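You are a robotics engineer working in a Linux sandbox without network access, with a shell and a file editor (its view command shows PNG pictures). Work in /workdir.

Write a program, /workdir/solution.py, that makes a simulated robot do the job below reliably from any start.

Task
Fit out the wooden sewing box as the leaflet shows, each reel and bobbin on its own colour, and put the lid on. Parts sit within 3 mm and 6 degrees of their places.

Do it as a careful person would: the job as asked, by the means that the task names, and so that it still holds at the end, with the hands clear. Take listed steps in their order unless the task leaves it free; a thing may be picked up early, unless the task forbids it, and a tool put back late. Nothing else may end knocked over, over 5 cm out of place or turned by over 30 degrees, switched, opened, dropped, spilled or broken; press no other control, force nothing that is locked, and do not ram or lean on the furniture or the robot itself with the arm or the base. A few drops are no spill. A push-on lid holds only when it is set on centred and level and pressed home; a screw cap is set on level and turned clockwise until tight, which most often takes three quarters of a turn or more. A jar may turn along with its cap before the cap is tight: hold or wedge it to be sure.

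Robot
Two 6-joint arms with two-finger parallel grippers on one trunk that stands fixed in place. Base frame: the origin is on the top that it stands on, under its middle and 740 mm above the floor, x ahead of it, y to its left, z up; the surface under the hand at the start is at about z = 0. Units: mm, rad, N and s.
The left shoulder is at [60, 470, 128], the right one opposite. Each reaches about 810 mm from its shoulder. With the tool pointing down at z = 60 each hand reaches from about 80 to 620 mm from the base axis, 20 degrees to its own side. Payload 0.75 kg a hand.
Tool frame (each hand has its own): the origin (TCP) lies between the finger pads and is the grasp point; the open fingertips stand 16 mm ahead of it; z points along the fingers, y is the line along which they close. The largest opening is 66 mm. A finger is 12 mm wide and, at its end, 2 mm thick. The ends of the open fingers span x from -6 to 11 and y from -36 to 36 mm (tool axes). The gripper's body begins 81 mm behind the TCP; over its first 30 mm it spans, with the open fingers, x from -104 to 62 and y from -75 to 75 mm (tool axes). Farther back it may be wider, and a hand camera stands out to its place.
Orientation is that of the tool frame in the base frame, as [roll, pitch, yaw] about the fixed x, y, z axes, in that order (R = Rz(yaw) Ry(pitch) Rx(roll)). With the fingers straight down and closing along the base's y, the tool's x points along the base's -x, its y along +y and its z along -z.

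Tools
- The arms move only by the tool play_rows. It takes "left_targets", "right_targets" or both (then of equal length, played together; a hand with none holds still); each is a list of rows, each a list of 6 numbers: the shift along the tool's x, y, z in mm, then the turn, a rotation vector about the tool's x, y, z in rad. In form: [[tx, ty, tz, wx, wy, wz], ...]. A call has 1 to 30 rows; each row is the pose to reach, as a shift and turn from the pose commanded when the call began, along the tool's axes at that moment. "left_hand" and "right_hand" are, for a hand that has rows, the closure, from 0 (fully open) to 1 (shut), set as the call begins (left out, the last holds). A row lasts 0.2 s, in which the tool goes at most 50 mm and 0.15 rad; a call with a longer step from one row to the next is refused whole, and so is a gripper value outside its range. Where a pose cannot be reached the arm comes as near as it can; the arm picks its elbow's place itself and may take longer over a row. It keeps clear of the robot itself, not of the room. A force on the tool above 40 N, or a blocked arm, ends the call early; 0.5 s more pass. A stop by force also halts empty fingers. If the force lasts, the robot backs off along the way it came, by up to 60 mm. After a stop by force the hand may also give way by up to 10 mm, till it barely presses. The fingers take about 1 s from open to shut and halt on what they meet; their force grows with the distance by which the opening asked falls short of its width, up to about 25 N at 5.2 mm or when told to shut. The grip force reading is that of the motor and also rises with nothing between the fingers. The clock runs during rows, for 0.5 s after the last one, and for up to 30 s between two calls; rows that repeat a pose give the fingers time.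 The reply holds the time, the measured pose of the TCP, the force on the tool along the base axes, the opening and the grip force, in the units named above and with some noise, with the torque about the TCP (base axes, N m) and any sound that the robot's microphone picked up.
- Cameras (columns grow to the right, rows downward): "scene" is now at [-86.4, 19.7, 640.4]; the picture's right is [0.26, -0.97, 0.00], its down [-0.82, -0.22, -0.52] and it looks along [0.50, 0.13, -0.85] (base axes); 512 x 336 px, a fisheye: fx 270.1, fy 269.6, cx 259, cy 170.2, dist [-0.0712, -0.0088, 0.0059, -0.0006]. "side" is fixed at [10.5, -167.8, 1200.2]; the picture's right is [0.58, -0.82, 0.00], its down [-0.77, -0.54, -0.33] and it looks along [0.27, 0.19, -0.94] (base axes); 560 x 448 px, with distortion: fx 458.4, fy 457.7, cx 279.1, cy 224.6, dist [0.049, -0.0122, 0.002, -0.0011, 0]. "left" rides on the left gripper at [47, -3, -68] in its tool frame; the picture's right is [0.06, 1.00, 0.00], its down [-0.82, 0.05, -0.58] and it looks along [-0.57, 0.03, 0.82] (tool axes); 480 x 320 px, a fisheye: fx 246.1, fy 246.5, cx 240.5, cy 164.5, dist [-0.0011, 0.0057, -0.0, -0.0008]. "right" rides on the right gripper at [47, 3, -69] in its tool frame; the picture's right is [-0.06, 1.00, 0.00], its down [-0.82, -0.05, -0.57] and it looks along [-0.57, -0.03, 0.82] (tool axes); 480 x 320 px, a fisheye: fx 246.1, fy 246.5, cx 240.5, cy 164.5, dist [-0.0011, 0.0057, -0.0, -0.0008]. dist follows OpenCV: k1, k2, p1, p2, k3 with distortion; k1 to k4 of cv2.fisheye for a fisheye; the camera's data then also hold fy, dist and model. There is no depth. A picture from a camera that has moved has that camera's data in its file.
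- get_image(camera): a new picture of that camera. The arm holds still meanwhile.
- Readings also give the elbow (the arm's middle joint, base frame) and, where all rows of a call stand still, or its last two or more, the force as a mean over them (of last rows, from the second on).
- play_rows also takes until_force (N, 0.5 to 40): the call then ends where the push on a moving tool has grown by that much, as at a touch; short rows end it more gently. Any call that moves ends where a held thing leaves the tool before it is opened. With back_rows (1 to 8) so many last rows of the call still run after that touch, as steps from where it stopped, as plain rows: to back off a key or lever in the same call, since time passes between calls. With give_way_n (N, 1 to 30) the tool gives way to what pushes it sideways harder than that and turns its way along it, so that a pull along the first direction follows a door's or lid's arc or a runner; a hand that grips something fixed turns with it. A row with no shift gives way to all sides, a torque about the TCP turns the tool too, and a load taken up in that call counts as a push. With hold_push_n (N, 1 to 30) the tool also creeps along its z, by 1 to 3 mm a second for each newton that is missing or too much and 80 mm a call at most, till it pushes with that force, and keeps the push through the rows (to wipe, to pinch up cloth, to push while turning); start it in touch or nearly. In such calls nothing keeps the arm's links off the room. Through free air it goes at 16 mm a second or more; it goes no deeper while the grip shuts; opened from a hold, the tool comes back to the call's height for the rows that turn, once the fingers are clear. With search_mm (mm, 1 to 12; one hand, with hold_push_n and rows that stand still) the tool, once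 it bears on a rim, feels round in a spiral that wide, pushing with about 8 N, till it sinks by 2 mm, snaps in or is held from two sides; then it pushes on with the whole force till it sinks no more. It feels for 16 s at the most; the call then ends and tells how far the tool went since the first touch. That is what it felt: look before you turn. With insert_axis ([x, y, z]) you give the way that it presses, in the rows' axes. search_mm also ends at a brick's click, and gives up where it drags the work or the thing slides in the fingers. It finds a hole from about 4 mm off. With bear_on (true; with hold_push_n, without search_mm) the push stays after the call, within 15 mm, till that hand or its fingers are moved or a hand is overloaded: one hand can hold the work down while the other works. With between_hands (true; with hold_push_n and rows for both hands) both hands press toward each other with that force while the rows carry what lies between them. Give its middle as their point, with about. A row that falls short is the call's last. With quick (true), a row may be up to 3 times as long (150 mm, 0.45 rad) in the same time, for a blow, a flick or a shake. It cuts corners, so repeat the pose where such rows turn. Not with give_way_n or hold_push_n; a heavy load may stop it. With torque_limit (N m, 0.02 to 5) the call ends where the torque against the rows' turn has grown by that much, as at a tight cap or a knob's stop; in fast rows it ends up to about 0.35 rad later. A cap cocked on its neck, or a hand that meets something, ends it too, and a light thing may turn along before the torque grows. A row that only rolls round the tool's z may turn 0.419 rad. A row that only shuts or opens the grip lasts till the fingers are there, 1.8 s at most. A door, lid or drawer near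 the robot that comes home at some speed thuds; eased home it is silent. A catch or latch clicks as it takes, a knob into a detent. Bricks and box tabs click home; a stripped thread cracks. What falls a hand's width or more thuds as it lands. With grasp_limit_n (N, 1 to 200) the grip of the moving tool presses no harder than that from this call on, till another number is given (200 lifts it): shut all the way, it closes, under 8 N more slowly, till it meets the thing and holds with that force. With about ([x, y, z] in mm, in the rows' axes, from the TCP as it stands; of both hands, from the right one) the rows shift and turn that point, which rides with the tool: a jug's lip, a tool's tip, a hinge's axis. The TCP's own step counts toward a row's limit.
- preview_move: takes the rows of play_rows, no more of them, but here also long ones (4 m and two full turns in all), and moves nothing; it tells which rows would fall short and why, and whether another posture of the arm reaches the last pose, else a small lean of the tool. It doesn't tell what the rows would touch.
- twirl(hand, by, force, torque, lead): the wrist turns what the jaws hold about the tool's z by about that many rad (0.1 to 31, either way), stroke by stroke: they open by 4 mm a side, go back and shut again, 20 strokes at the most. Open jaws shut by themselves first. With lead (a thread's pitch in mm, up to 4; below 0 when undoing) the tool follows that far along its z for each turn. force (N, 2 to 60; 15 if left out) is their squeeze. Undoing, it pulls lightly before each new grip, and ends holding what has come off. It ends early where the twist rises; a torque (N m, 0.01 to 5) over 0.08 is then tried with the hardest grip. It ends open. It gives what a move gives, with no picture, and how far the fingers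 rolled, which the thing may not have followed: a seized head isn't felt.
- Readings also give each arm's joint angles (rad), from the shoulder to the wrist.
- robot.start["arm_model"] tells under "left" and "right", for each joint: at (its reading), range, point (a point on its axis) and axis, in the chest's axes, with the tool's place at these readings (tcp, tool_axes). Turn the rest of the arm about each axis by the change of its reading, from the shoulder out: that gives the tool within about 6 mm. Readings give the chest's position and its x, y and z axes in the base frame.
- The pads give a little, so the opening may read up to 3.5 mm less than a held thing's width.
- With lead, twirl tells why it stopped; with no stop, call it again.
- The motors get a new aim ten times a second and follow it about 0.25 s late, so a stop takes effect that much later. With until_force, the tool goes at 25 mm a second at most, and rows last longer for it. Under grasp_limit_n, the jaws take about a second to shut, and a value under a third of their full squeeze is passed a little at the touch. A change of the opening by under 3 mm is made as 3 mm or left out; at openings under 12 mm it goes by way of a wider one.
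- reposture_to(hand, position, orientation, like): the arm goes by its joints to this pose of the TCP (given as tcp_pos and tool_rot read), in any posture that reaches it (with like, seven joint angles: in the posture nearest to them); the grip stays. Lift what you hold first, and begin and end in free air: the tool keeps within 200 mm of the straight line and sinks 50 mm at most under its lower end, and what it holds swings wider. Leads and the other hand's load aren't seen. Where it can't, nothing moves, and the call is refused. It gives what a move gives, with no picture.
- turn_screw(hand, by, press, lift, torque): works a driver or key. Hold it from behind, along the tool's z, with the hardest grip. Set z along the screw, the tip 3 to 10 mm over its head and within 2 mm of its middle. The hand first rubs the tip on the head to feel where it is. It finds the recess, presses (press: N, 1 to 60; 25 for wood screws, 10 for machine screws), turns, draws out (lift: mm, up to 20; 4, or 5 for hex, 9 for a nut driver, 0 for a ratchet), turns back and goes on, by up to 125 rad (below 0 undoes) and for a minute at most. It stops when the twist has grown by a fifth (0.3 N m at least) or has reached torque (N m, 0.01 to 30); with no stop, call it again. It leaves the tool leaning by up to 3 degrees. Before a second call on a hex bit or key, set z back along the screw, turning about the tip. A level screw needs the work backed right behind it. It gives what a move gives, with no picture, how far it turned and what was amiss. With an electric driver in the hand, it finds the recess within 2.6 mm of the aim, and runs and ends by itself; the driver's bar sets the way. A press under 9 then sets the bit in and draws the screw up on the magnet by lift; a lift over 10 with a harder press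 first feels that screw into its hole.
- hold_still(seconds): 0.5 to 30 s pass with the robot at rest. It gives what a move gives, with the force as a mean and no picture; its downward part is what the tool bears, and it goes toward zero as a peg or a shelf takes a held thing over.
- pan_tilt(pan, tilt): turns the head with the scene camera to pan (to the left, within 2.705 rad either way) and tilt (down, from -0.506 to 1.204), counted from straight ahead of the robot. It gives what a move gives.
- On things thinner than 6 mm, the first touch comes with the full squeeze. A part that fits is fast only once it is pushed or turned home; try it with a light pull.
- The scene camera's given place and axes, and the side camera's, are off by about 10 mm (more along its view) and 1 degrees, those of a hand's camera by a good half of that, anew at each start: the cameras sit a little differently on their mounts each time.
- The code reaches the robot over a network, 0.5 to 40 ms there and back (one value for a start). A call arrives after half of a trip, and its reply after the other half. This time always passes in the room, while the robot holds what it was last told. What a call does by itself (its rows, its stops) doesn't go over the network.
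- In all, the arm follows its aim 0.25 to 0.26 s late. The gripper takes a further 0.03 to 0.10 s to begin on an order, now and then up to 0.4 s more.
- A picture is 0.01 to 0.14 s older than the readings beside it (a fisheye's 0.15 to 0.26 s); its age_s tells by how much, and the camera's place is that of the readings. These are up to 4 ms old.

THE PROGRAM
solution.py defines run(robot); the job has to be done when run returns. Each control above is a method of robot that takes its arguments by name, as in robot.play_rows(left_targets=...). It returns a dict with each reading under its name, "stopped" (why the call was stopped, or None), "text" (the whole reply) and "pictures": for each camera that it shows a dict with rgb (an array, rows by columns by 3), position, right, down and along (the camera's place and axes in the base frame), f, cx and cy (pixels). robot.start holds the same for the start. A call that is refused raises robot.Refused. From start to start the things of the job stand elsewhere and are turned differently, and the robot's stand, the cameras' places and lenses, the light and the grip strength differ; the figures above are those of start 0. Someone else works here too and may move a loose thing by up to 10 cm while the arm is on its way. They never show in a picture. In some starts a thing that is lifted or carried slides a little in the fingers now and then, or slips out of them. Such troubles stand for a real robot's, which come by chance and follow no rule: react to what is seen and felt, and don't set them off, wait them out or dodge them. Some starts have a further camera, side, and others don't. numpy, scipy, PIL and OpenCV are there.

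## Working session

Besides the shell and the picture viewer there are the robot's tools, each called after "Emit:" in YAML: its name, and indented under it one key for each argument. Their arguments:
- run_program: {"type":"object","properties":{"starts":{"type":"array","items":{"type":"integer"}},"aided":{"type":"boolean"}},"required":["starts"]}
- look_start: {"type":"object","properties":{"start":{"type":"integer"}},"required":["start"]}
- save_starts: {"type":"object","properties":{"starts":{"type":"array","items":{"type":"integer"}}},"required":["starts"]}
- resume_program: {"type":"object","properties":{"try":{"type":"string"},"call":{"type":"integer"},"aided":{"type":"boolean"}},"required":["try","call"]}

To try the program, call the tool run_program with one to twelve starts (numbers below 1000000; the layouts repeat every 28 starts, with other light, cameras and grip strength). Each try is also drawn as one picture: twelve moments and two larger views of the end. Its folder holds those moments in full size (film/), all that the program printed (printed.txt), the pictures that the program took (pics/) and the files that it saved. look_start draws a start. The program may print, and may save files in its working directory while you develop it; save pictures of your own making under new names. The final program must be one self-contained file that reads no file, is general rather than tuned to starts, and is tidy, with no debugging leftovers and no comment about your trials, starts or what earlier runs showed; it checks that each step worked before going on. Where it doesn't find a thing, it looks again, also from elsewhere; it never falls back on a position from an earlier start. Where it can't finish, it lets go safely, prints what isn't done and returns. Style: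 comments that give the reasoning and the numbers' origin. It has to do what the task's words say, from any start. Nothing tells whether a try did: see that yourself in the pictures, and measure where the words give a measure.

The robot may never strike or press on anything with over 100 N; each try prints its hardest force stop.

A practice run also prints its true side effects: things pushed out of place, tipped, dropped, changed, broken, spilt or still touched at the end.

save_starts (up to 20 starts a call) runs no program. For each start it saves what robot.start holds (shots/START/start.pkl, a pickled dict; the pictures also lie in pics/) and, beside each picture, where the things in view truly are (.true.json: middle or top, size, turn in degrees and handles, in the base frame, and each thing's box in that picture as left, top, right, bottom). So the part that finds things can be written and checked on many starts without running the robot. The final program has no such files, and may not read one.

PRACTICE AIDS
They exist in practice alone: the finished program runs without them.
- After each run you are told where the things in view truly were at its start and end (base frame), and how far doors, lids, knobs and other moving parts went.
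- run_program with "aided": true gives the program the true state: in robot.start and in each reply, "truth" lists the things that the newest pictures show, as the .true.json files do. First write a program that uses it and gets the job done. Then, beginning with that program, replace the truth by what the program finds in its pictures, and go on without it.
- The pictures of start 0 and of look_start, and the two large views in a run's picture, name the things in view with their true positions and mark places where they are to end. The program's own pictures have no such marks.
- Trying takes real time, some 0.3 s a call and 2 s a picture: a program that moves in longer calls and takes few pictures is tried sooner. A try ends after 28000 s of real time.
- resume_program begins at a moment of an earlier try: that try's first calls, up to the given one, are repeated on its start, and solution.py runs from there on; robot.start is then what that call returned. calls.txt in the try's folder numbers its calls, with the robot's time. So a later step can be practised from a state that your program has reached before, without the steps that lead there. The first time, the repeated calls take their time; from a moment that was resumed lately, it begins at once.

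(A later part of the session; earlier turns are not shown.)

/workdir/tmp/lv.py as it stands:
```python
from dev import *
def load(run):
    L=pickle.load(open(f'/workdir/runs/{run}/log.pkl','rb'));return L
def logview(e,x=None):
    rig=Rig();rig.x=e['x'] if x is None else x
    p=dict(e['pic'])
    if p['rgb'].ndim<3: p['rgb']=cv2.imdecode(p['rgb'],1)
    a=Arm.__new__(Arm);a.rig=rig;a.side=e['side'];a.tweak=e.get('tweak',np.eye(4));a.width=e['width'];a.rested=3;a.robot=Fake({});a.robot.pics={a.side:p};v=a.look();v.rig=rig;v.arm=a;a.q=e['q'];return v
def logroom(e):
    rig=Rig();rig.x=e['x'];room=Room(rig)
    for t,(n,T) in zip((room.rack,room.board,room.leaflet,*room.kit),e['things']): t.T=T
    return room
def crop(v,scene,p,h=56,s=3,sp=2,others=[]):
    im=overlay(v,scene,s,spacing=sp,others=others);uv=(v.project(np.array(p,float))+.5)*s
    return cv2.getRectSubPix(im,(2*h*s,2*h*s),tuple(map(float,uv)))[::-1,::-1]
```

```bash
cd /workdir && cat tmp/n4.py && ls runs/ | tail -12 && head -60 runs/026_start5/notes.txt && cat runs/026_start5/printed.txt | head -30; nproc; free -g
```

```text
exec(open('tmp/lv.py').read())
L=load(sys.argv[1])['log'];ims=[]
for i in map(int,sys.argv[2:]):
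    e=L[i-1];im=cv2.imdecode(e['pic']['rgb'],1);im=big(np.clip(im*1.2,0,255).astype(np.uint8),1.5)[::-1,::-1].copy();cv2.putText(im,str(i),(5,25),0,.8,(255,255,0),2);ims.append(im)
save('tmp/o.png',tile(ims,2))
print([t for t in L[-1]['truth'] if 'long' in t['name']])
022_start0
023_start0
024_start0
025_start0
026_start0
026_start12
026_start17
026_start4
026_start5
026_start7
026_start8
026_start9
  1 mount 0.99
  2 mount 0.96
  2 box 0.84
  2 rack 0.86
  2 lid 0.85
  2 wall 0 711.00
  2 wall 1 618.00
  3 calibrate left (1749, (0.87), 1)
  4 calibrate left (1960, (0.84), 2)
  5 calibrate left (1847, (0.9), 1)
  5 calibrate left None
  6 calibrate left (1828, (0.86), 0)
  7 calibrate left (1879, (0.85), 3)
  8 calibrate right (1800, (0.88), 4)
  9 calibrate right (1817, (0.87), 2)
 10 calibrate right (1845, (0.85), 2)
 11 calibrate right (1589, (0.86), 2)
 12 calibrate right (1825, (0.87), 1)
 13 calibrate right (1745, (0.85), 3)
 14 large board 40 0.87 0.34 289 0.50 [-12.6 -15.3]
 14 large leaflet 40 0.36 0.24 449 0.53 [-18.9 -15. ]
 14 large leaflet 125 0.36 0.24 447 0.52 [-19.  -14.6]
 14 found needle case 0.91 [216. 331.  33.] 0.01
 14 found green bobbin 0.89 [306. 340.  14.] 0.00
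 14 found red reel 0.88 [257. 380.  30.] 0.01
 14 found red bobbin 0.88 [304. 216.  21.] 0.02
 14 found yellow reel 0.88 [419. 100.  22.] 0.06
 14 found yellow bobbin 0.83 [304. 275.  21.] 0.02
 14 found blue bobbin 0.75 [304. 395.  21.] 0.00
 14 sweep left 256.21 0.86
 15 check yellow bobbin 0.83 0.83
 15 check green bobbin 0.83 0.89
 15 check blue bobbin 0.89 0.75
 15 check red bobbin 0.89 0.88
 15 found tape measure 0.66 [357. 461.  11.] 0.06
 15 found thimble 0.84 [448. 292.  11.] 0.04
 15 sweep left 321.34 0.73
 16 large rack 40 1.00 0.81 318 0.88 [ -7.2 -14.4]
 16 large rack 40 1.00 0.65 326 0.74 [ -7.2 -14.4]
 16 check yellow reel 0.87 0.88
 16 check needle case 0.91 0.91
 16 found green reel 0.93 [ 66. 129.  22.] 0.03
 16 sweep left 252.35 0.64
 17 large lid 40 0.40 0.31 146 0.98 [ -5.  -13.8]
 17 sweep right 200.50 0.52
 18 check green reel 0.90 0.93
 18 sweep right 187.76 0.44
 19 large leaflet 40 0.36 0.34 488 0.36 [-17.5 -15.6]
 19 large leaflet 125 0.36 0.29 496 0.28 [-23.4 -26.3]
 19 check yellow reel 0.89 0.90
 19 sweep right 133.77 0.40
 20 check red reel 0.90 0.88
 20 check yellow bobbin 0.85 0.85
 20 check green bobbin 0.83 0.90
 20 check blue bobbin 0.87 0.90
 20 check red bobbin 0.81 0.90
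 20 check needle case 0.93 0.90
 20 check thimble 0.71 0.84
 20 found pincushion 0.95 [524. 358.  17.] 0.01
 20 found blue reel 0.79 [168. 379.  15.] 1.51
stopped in row 5 (right hand): the held thing left the tool; the commanded pose is now the measured one
the long divider is not to be found
the long divider is not to be found
the long divider is not to be found
the long divider is not to be found
Not done: long divider, short divider, short divider, yellow reel, green reel, blue reel, red reel, yellow bobbin, green bobbin, blue bobbin, red bobbin, tape measure, needle case, thimble, pincushion, lid
cpu 26 pictures 33
2
               total        used        free      shared  buff/cache   available
Mem:               3           0           3           0           0           3
Swap:              0           0           0
```

```bash
cd /workdir && cat tmp/n3.py tmp/lv.py py; cat tmp/n2.py
```

```text
# replay of the load measurements with a helper: n3.py run first last [pics to draw]
exec(open('tmp/lv.py').read())
def worker(e):
    W=Job.__new__(Job);W.rig=Rig();W.rig.x=e['x'].copy();arm=[.004]*3+[.006]*3+[.5]*3+[.002]*3+[1]*3
    W.rig.P=np.diag(np.square(arm+arm+[.5,.5,.003]));W.room=Room(W.rig);W.arms={}
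    for s in SHOULDER:
        a=W.arms[s]=Arm.__new__(Arm);a.rig=W.rig;a.side=s;a.tweak=np.eye(4);a.rested=3;a.robot=Fake({});a.held=None;a.hold=a.first_hold=np.eye(4);a.force=np.zeros(3)
    W.arms['left'].mate,W.arms['right'].mate=W.arms['right'],W.arms['left'];return W
def feed(W,e):
    a=W.arms[e['side']];p=dict(e['pic']);p['rgb']=cv2.imdecode(p['rgb'],1);a.robot.pics={a.side:p};a.q=e['q'];a.width=e['width'];a.mate.q,a.mate.width=e['other'];return a
def setroom(W,e):
    r=W.room
    for t,(n,T) in zip((r.rack,r.board,r.leaflet,*r.kit),e['things']): t.T=T
    for t,s in zip(r.kit,e['seated']): t.seated=s
def draw(W,v,th,label):
    im=big(np.clip(v.rgb*1.3,0,255).astype(np.uint8),2)
    ed=visible_edges(v,th.shape,th.T,W.room.scene([th])+v.others,3,v.from_the_side);dots(im,v.project(apply(th.T,ed.P)),2)
    ed=visible_edges(v,BOX,W.rig.box(),W.room.scene([W.room.box])+v.others,6);dots(im,v.project(apply(W.rig.box(),ed.P)),2,(255,0,255))
    im=im[::-1,::-1][160:,100:860].copy();cv2.putText(im,str(label),(5,25),0,.8,(255,255,0),2);return im
if __name__=='__main__':
  L=load(sys.argv[1])['log'];ims=[];VERB[0]=1;W=None;show=list(map(int,sys.argv[4:]))
  for i in range(int(sys.argv[2]),min(int(sys.argv[3]),len(L)-1)):
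    e,h=L[i-1],L[i]
    if not e['held']: continue
    if L[i-2]['held']!=e['held'] and (L[i-2]['side']==e['side']) or W is None:
        W=worker(e);a=W.arms[e['side']];a.hold=a.first_hold=e['hold']
    setroom(W,e);a=feed(W,e);th=a.held=[t for t in W.room.kit if t.name==e['held'] and not t.seated][0]
    if abs(gap(a.hold,e['hold'])[3:]).max()>1.5: a.hold=a.first_hold=e['hold']
    if h['side']!=e['side'] and np.allclose(h['other'][0],e['q'],atol=2e-3) and np.allclose(e['other'][0],h['q'],atol=5e-3):
        feed(W,h);print(i+1,end=' ');t0=time.time();vs=W.measure_load(a,a.mate);print('     ',[v.box_fit and round(v.box_fit.share,2).item() for v in vs],round(time.time()-t0,1),end=' ');W.height(a)
        if i+1 in show: ims.append(draw(W,vs[1],th,i+1))
  if ims: save('tmp/o.png',tile(ims,2))
from dev import *
def load(run):
    L=pickle.load(open(f'/workdir/runs/{run}/log.pkl','rb'));return L
def logview(e,x=None):
    rig=Rig();rig.x=e['x'] if x is None else x
    p=dict(e['pic'])
    if p['rgb'].ndim<3: p['rgb']=cv2.imdecode(p['rgb'],1)
    a=Arm.__new__(Arm);a.rig=rig;a.side=e['side'];a.tweak=e.get('tweak',np.eye(4));a.width=e['width'];a.rested=3;a.robot=Fake({});a.robot.pics={a.side:p};v=a.look();v.rig=rig;v.arm=a;a.q=e['q'];return v
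def logroom(e):
    rig=Rig();rig.x=e['x'];room=Room(rig)
    for t,(n,T) in zip((room.rack,room.board,room.leaflet,*room.kit),e['things']): t.T=T
    return room
def crop(v,scene,p,h=56,s=3,sp=2,others=[]):
    im=overlay(v,scene,s,spacing=sp,others=others);uv=(v.project(np.array(p,float))+.5)*s
    return cv2.getRectSubPix(im,(2*h*s,2*h*s),tuple(map(float,uv)))[::-1,::-1]
#!/bin/bash
cd /workdir; PYTHONPATH=$PYTHONPATH:/workdir OMP_NUM_THREADS=1 OPENBLAS_NUM_THREADS=1 exec python "$@"
# n2.py run pic... : whole picture with box and the current thing as believed just after
exec(open('tmp/lv.py').read())
L=load(sys.argv[1])['log'];ims=[];S=float(os.environ.get('S',2)) if 'os' in globals() else 2
for i in map(int,sys.argv[2:]):
    e=L[i-1];j=i
    if j<len(L)-1 and L[j]['side']!=e['side'] and e['held'] and np.allclose(L[j]['other'][0],e['q'],atol=2e-3): j+=1
    n=L[min(j,len(L)-1)];v=logview(dict(e,tweak=np.eye(4)),n['x']);room=logroom(n)
    for t,s in zip(room.kit,n['seated']): t.seated=s
    k=[t.name for t in room.kit].index(e['tag']) if e['tag'] in [t.name for t in room.kit] else 0
    if e['tag']=='short divider' and n['seated'][1]: k=2
    th=room.kit[k]
    a=v.arm;f=see_box(v.rig,a,v,room.scene([room.box]))
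    T=th.T
    if n['held']==th.name: T=n['tweak']@v.rig.tool(n['side'],e['q'] if e['side']==n['side'] else e['other'][0],n['x'])@n['hold']
    print(i,e['side'],e['tag'],f and (f.count,round(f.share,2)))
    im=big(np.clip(v.rgb*1.3,0,255).astype(np.uint8),2)
    if T is not None:
        ed=visible_edges(v,th.shape,T,room.scene([th]),3);dots(im,v.project(apply(T,ed.P)),2)
    ed=visible_edges(v,BOX,v.rig.box(),[(th.shape,T)] if T is not None else [],6);dots(im,v.project(apply(v.rig.box(),ed.P)),2,(255,0,255))
    ims.append(im[::-1,::-1][:,100:860].copy());cv2.putText(ims[-1],str(i),(5,25),0,.8,(255,255,0),2)
save('tmp/o.png',tile(ims,2))
```

```bash
cd /workdir && ./py tmp/n4.py 026_start5 30 31 32 33; sed -n 60,120p runs/026_start5/notes.txt; ls runs/026_start5 runs/026_start5/film
```

```text
[{'name': 'long divider', 'centre': [354.0, -278.0, 42.0], 'size': [268.0, 4.0, 44.0], 'yaw': -5.0, 'tilt': 9, 'foot_top_z': [0.0, 85.0]}]
 20 found blue reel 0.79 [168. 379.  15.] 1.51
 20 sweep left 123.54 0.34
 21 check blue reel 0.80 0.79
 21 sweep left 147.77 0.28
 22 large leaflet 40 0.50 0.33 545 0.26 [-29.3 -22.3]
 22 large leaflet 125 0.50 0.30 545 0.26 [-29.3 -22.3]
 22 check yellow reel 0.85 0.90
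 22 sweep left 99.03 0.26
 23 check yellow reel 0.90 0.90
 23 sweep left 76.81 0.24
 24 sweep right 71.83 0.19
 25 large rack 40 0.93 0.54 282 0.80 [-0.3  0.6]
 25 large rack 40 0.93 0.61 281 0.69 [-0.3  0.6]
 25 sweep right 76.73 0.17
 26 large leaflet 40 0.60 0.36 786 0.36 [-16.  -15.3]
 26 large leaflet 125 0.60 0.32 789 0.35 [-18.  -15.1]
 26 sweep right 46.38 0.16
 27 check pincushion 0.95 0.95
 27 found tape measure 0.83 [359. 458.  18.] 0.01
 27 sweep left 42.93 0.13
 27 == long divider right seat 2.90 [ 356.1 -277.7    8. ] 0.00
 28 large lid 40 0.45 0.52 186 0.98 [ 0.1 -0.2]
 28 refit long divider 86 0.74 [0.1 0.  0.4]
 29 refit long divider 78 0.90 [-0.4  0.2 -0.2]
 29 grasp [ 0.4  0.2 -0. ] 2.90
 29 TROUBLE stopped in row 5 (right hand): the held thing left the tool; the commanded pose is now the measured one
 29 rack 0.80
 30 large rack 40 1.00 0.63 273 0.43 [-5.9 21.2]
 30 large rack 40 1.00 0.73 280 0.68 [ -8.2 -10.6]
 30 TROUBLE the long divider is not to be found
 30 rack 0.80
 31 large rack 40 1.00 0.63 275 0.42 [-5.9 21.2]
 31 large rack 40 1.00 0.73 280 0.67 [ -8.2 -10.7]
 31 TROUBLE the long divider is not to be found
 31 rack 0.80
 32 large rack 40 1.00 0.64 277 0.43 [-5.7 21.2]
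 32 large rack 40 1.00 0.74 282 0.70 [ -8.1 -10.7]
 32 TROUBLE the long divider is not to be found
 32 rack 0.81
 33 large rack 40 1.00 0.62 275 0.44 [-5.9 21.5]
 33 large rack 40 1.00 0.73 278 0.69 [ -8.3 -10.6]
 33 TROUBLE the long divider is not to be found
runs/026_start5:
calls.txt
film
film.png
log.pkl
notes.txt
pics
printed.txt
solution.py

runs/026_start5/film:
00_0s.png
01_16s.png
02_29s.png
03_48s.png
04_73s.png
05_92s.png
06_106s.png
07_135s.png
08_160s.png
09_175s.png
10_186s.png
11_207s.png
```

View /workdir/tmp/o.png

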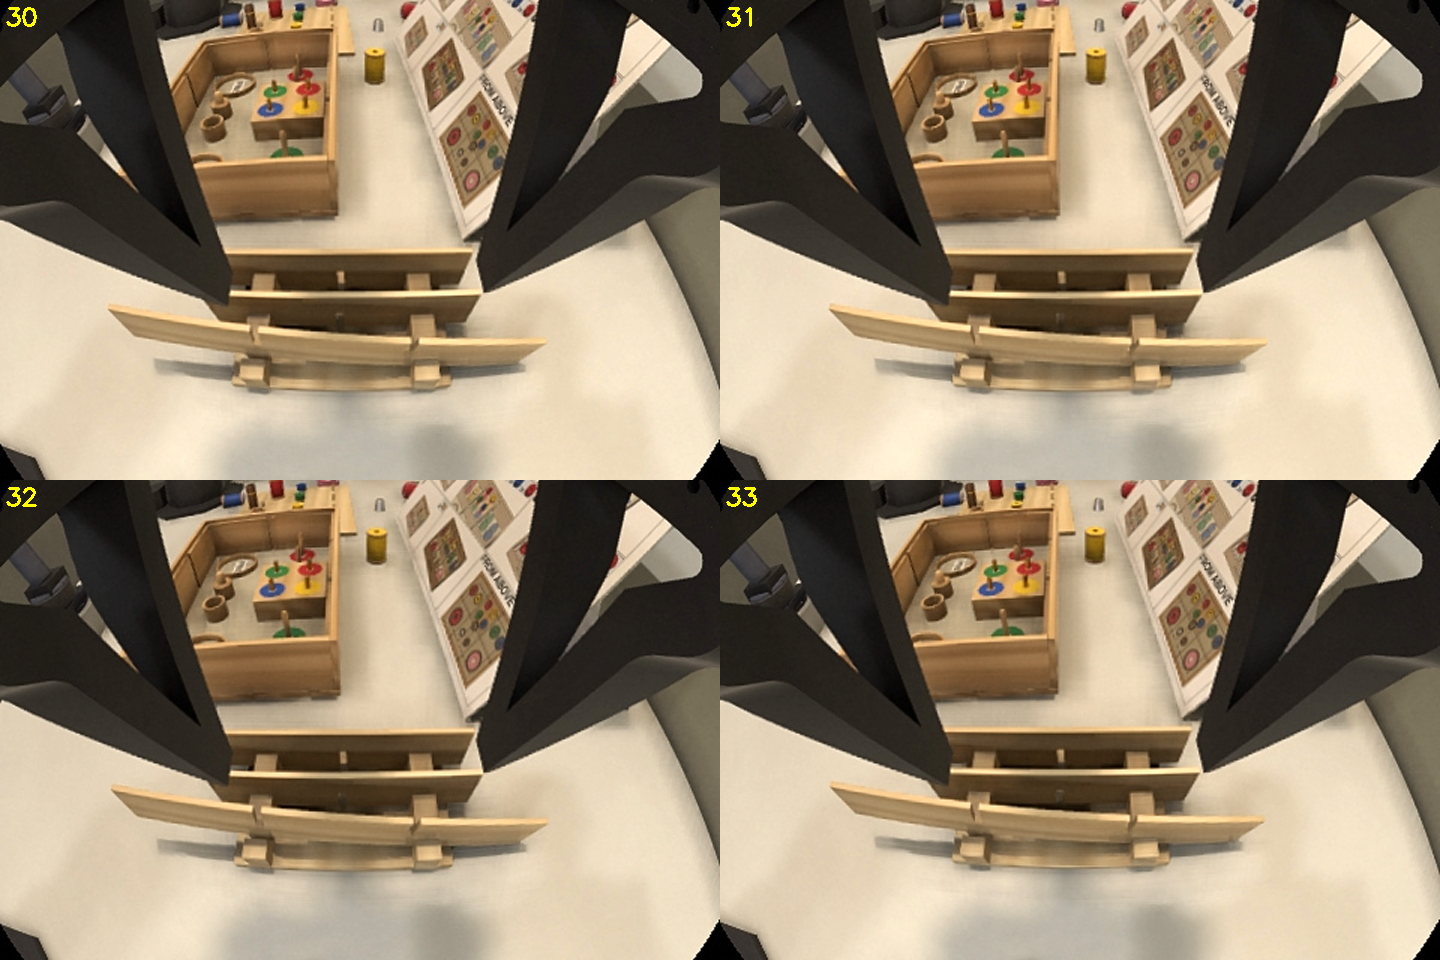

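```bash
cd /workdir && grep -l "left the tool\|slipped" runs/*/printed.txt runs/*/notes.txt runs/*/calls.txt 2>/dev/null; for f in runs/*/notes.txt; do grep -H -B4 "left the tool\|slipped" $f | cut -c1-200; done | head -80; ls runs | wc -l; head -5 runs/026_start5/calls.txt
```

```text
runs/019_start0/printed.txt
runs/019_start9/printed.txt
runs/026_start5/printed.txt
runs/019_start0/notes.txt
runs/019_start9/notes.txt
runs/026_start5/notes.txt
runs/019_start0/notes.txt-372 refit lid 376 0.49 [-0.4  3.5  1.4]
runs/019_start0/notes.txt-373 refit lid 366 0.36 [ 2.1 -1.5  0.6]
runs/019_start0/notes.txt-373 grasp [1.7 0.2 3. ] 25.10
runs/019_start0/notes.txt-374 load 299 0.14 0.22 [-1.2 -0.2 -0.3 -0.   0.  -0. ] w 25.10
runs/019_start0/notes.txt:374 TROUBLE the lid has slipped
runs/019_start9/notes.txt-265 off [-4.8 -1.1 53.6] [2.2 5.9 0. ] [(383, (0.69))] [ 2.5 -2.2 15.5]
runs/019_start9/notes.txt-266 load 250 0.25 0.20 [ 0.  -0.2  0.2 -0.  -0.   0. ] w 27.10
runs/019_start9/notes.txt-266 off [ 2.1 -1.  39.5] [4.  5.9 1.3] [(401, (0.58))] [-2.5  0.2 18. ]
runs/019_start9/notes.txt-267 load 248 0.17 0.22 [-0.3  0.  -0.4  0.   0.  -0. ] w 26.90
runs/019_start9/notes.txt:267 TROUBLE the red reel has slipped
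runs/019_start9/notes.txt-267 spin 0.02 0.00
runs/019_start9/notes.txt-268 load 260 0.13 0.19 [-0.   0.1 -0.2  0.  -0.  -0. ] w 26.90
runs/019_start9/notes.txt:268 TROUBLE the red reel has slipped
runs/019_start9/notes.txt-268 spin 0.02 0.00
runs/019_start9/notes.txt-269 load 257 0.15 0.19 [-0.2  0.1 -0.2  0.   0.  -0. ] w 26.90
runs/019_start9/notes.txt:269 TROUBLE the red reel has slipped
runs/019_start9/notes.txt-269 spin 0.02 0.00
runs/019_start9/notes.txt-270 load 257 0.14 0.17 [-0.1  0.1 -0.3  0.  -0.  -0. ] w 26.90
runs/019_start9/notes.txt:270 TROUBLE the red reel has slipped
runs/019_start9/notes.txt-270 spin 0.02 0.00
runs/019_start9/notes.txt-271 load 259 0.17 0.21 [-0.2  0.  -0.3 -0.  -0.   0. ] w 26.90
runs/019_start9/notes.txt:271 TROUBLE the red reel has slipped
runs/019_start9/notes.txt-271 spin 0.02 0.00
runs/019_start9/notes.txt-272 load 257 0.12 0.17 [-0.2  0.1 -0.2  0.   0.  -0. ] w 26.90
runs/019_start9/notes.txt:272 TROUBLE the red reel has slipped
runs/019_start9/notes.txt-272 spin 0.02 0.00
runs/019_start9/notes.txt-273 load 256 0.15 0.18 [-0.2  0.1 -0.3  0.   0.  -0. ] w 26.90
runs/019_start9/notes.txt:273 TROUBLE the red reel has slipped
runs/019_start9/notes.txt-273 spin 0.02 0.00
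runs/019_start9/notes.txt-274 load 256 0.16 0.17 [-0.2  0.1 -0.3  0.   0.  -0. ] w 26.90
runs/019_start9/notes.txt:274 TROUBLE the red reel has slipped
runs/019_start9/notes.txt-274 spin 0.02 0.00
runs/019_start9/notes.txt-275 load 258 0.12 0.20 [-0.2  0.1 -0.2  0.   0.  -0. ] w 26.90
runs/019_start9/notes.txt:275 TROUBLE the red reel has slipped
runs/019_start9/notes.txt-275 spin 0.02 0.00
runs/019_start9/notes.txt-276 load 259 0.13 0.17 [ 0.1  0.  -0.1 -0.  -0.   0. ] w 26.90
runs/019_start9/notes.txt:276 TROUBLE the red reel has slipped
runs/019_start9/notes.txt-276 spin 0.02 0.00
runs/019_start9/notes.txt-277 load 259 0.14 0.19 [-0.   0.  -0.3 -0.  -0.   0. ] w 26.90
runs/019_start9/notes.txt:277 TROUBLE the red reel has slipped
runs/019_start9/notes.txt-277 spin 0.02 0.00
runs/019_start9/notes.txt-278 load 257 0.19 0.22 [-0.4  0.  -0.4 -0.   0.   0. ] w 26.90
runs/019_start9/notes.txt:278 TROUBLE the red reel has slipped
runs/019_start9/notes.txt-278 spin 0.02 0.00
runs/019_start9/notes.txt-279 load 260 0.12 0.20 [ 0.1  0.2 -0.   0.  -0.  -0. ] w 26.90
runs/019_start9/notes.txt:279 TROUBLE the red reel has slipped
runs/019_start9/notes.txt-279 spin 0.02 0.00
runs/019_start9/notes.txt-280 load 258 0.12 0.20 [-0.1  0.1 -0.4  0.  -0.  -0. ] w 26.90
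runs/019_start9/notes.txt:280 TROUBLE the red reel has slipped
runs/019_start9/notes.txt-280 spin 0.02 0.00
runs/019_start9/notes.txt-281 load 259 0.18 0.16 [-0.1  0.2 -0.2  0.  -0.  -0. ] w 26.90
runs/019_start9/notes.txt:281 TROUBLE the red reel has slipped
runs/019_start9/notes.txt-281 spin 0.02 0.00
runs/019_start9/notes.txt-282 load 258 0.12 0.16 [ 0.2 -0.1  0.1 -0.  -0.   0. ] w 26.90
runs/019_start9/notes.txt:282 TROUBLE the red reel has slipped
runs/019_start9/notes.txt-282 spin 0.02 0.00
runs/019_start9/notes.txt-283 load 259 0.15 0.17 [ 0.1  0.1 -0.3  0.  -0.  -0. ] w 26.90
runs/019_start9/notes.txt:283 TROUBLE the red reel has slipped
runs/019_start9/notes.txt-283 spin 0.02 0.00
runs/019_start9/notes.txt-284 load 258 0.18 0.17 [-0.2  0.1 -0.2  0.   0.  -0. ] w 26.90
runs/019_start9/notes.txt:284 TROUBLE the red reel has slipped
runs/019_start9/notes.txt-284 spin 0.02 0.00
runs/019_start9/notes.txt-285 load 258 0.14 0.16 [-0.2  0.2 -0.3  0.  -0.  -0. ] w 26.90
runs/019_start9/notes.txt:285 TROUBLE the red reel has slipped
runs/019_start9/notes.txt-285 spin 0.02 0.00
runs/019_start9/notes.txt-286 load 260 0.12 0.18 [ 0.   0.1 -0.2  0.  -0.  -0. ] w 26.90
runs/019_start9/notes.txt:286 TROUBLE the red reel has slipped
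runs/019_start9/notes.txt-286 spin 0.02 0.00
runs/019_start9/notes.txt-287 load 257 0.19 0.22 [-0.2  0.3 -0.3  0.  -0.  -0. ] w 26.90
runs/019_start9/notes.txt:287 TROUBLE the red reel has slipped
runs/019_start9/notes.txt-287 spin 0.02 0.00
runs/019_start9/notes.txt-288 load 261 0.16 0.19 [ 0.1  0.1 -0.1  0.  -0.  -0. ] w 26.90
runs/019_start9/notes.txt:288 TROUBLE the red reel has slipped
runs/019_start9/notes.txt-288 spin 0.02 0.00
runs/019_start9/notes.txt-289 load 259 0.15 0.20 [-0.1  0.  -0.3 -0.  -0.   0. ] w 26.90
runs/019_start9/notes.txt:289 TROUBLE the red reel has slipped
runs/019_start9/notes.txt-289 spin 0.02 0.00
runs/019_start9/notes.txt-290 load 260 0.17 0.19 [-0.  -0.  -0.1 -0.  -0.   0. ] w 26.90
runs/019_start9/notes.txt:290 TROUBLE the red reel has slipped
runs/019_start9/notes.txt-290 spin 0.02 0.00
50
1 0.8 s reposture_to
2 2.5 s play_rows
3 2.6 s get_image
4 3.4 s reposture_to
5 7.0 s play_rows
```

```bash
cd /workdir && for s in 0 8 9 12 7; do echo == $s; grep "load" runs/026_start$s/notes.txt | awk '{print}' | python -c "
import sys,re
for l in sys.stdin:
    m=re.search(r'\[(.*)\]',l);v=list(map(float,m.group(1).split()))
    if max(map(abs,v[:3]))>2.5 or max(map(abs,v[3:]))>4: print(l.rstrip())
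"; grep -c TROUBLE runs/026_start$s/notes.txt; done
```

```text
== 0
 20 load 71 0.32 0.64 [-2.1 -0.2  0.3  0.2  6.5 -0.1] w 3.00
 25 load 124 0.37 0.49 [ 1.3  1.3 -5.2 -2.5 -5.5  0.8] w 3.00
 28 load 162 0.28 0.47 [ 8.2  0.5  3.7 -0.9  9.1 -0.6] w 3.00
 34 load 235 0.25 0.47 [ -6.1  -0.4 -15.   -0.8 -13.8  -0.4] w 3.00
 38 load 103 0.33 0.46 [-13.8  -0.1  -6.1  -0.   -3.8   0.1] w 3.00
 49 load 64 0.20 0.66 [-1.9  0.1 -4.4  0.6  4.6  0.1] w 3.00
 52 load 141 0.48 0.58 [ 1.   0.   4.4 -0.7 -4.5 -0. ] w 3.00
 63 load 64 0.38 0.70 [-0.6 -0.1 -3.2  1.4  4.9  0.7] w 3.00
 66 load 111 0.41 0.66 [ 1.   0.2  4.1 -0.9 -3.1  0. ] w 3.00
146 load 57 0.49 0.98 [ 3.7 -0.3 -6.4  0.2  1.6  0. ] w 17.80
0
== 8
 59 load 107 0.36 0.48 [-2.6 -0.2  1.   0.6 -0.6 -0.5] w 2.70
143 load 99 0.54 0.75 [ 2.  -0.3 -4.3  0.9 -0.1 -0. ] w 16.60
144 load 92 0.46 0.66 [ -3.8   0.2  -1.4  -1.4 -10.4  -0. ] w 16.60
2
== 9
 37 load 166 0.35 0.85 [ 3.  -0.4 -7.7  0.8  3.5 -0.2] w 3.00
144 load 46 0.98 0.98 [-0.9 -0.3  2.9 -0.2  0.2  0. ] w 16.70
2
== 12
 51 load 82 0.43 0.81 [1.1 0.1 1.1 0.6 7.7 0.1] w 3.00
 54 load 81 0.32 0.80 [ 0.2  0.   4.2 -0.6 -3.7 -0.2] w 3.00
0
== 7
 29 load 143 0.32 0.48 [ 7.8 -0.3  7.2  0.4 10.8  0.3] w 2.80
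 33 load 117 0.38 0.52 [ 1.8 -0.  -3.4 -0.1 -1.4 -0. ] w 2.80
 35 load 211 0.27 0.58 [-11.5  -0.   -7.   -0.1 -12.    0.2] w 2.80
 37 load 147 0.41 0.54 [ 4.8 -0.1  5.8  0.1  8.6 -0. ] w 2.80
 39 load 145 0.46 0.57 [ 2.9  0.  -4.1 -0.1 -1.9 -0. ] w 2.80
 41 load 233 0.32 0.55 [-11.4  -0.   -7.3  -0.  -11.8   0. ] w 2.80
8
```

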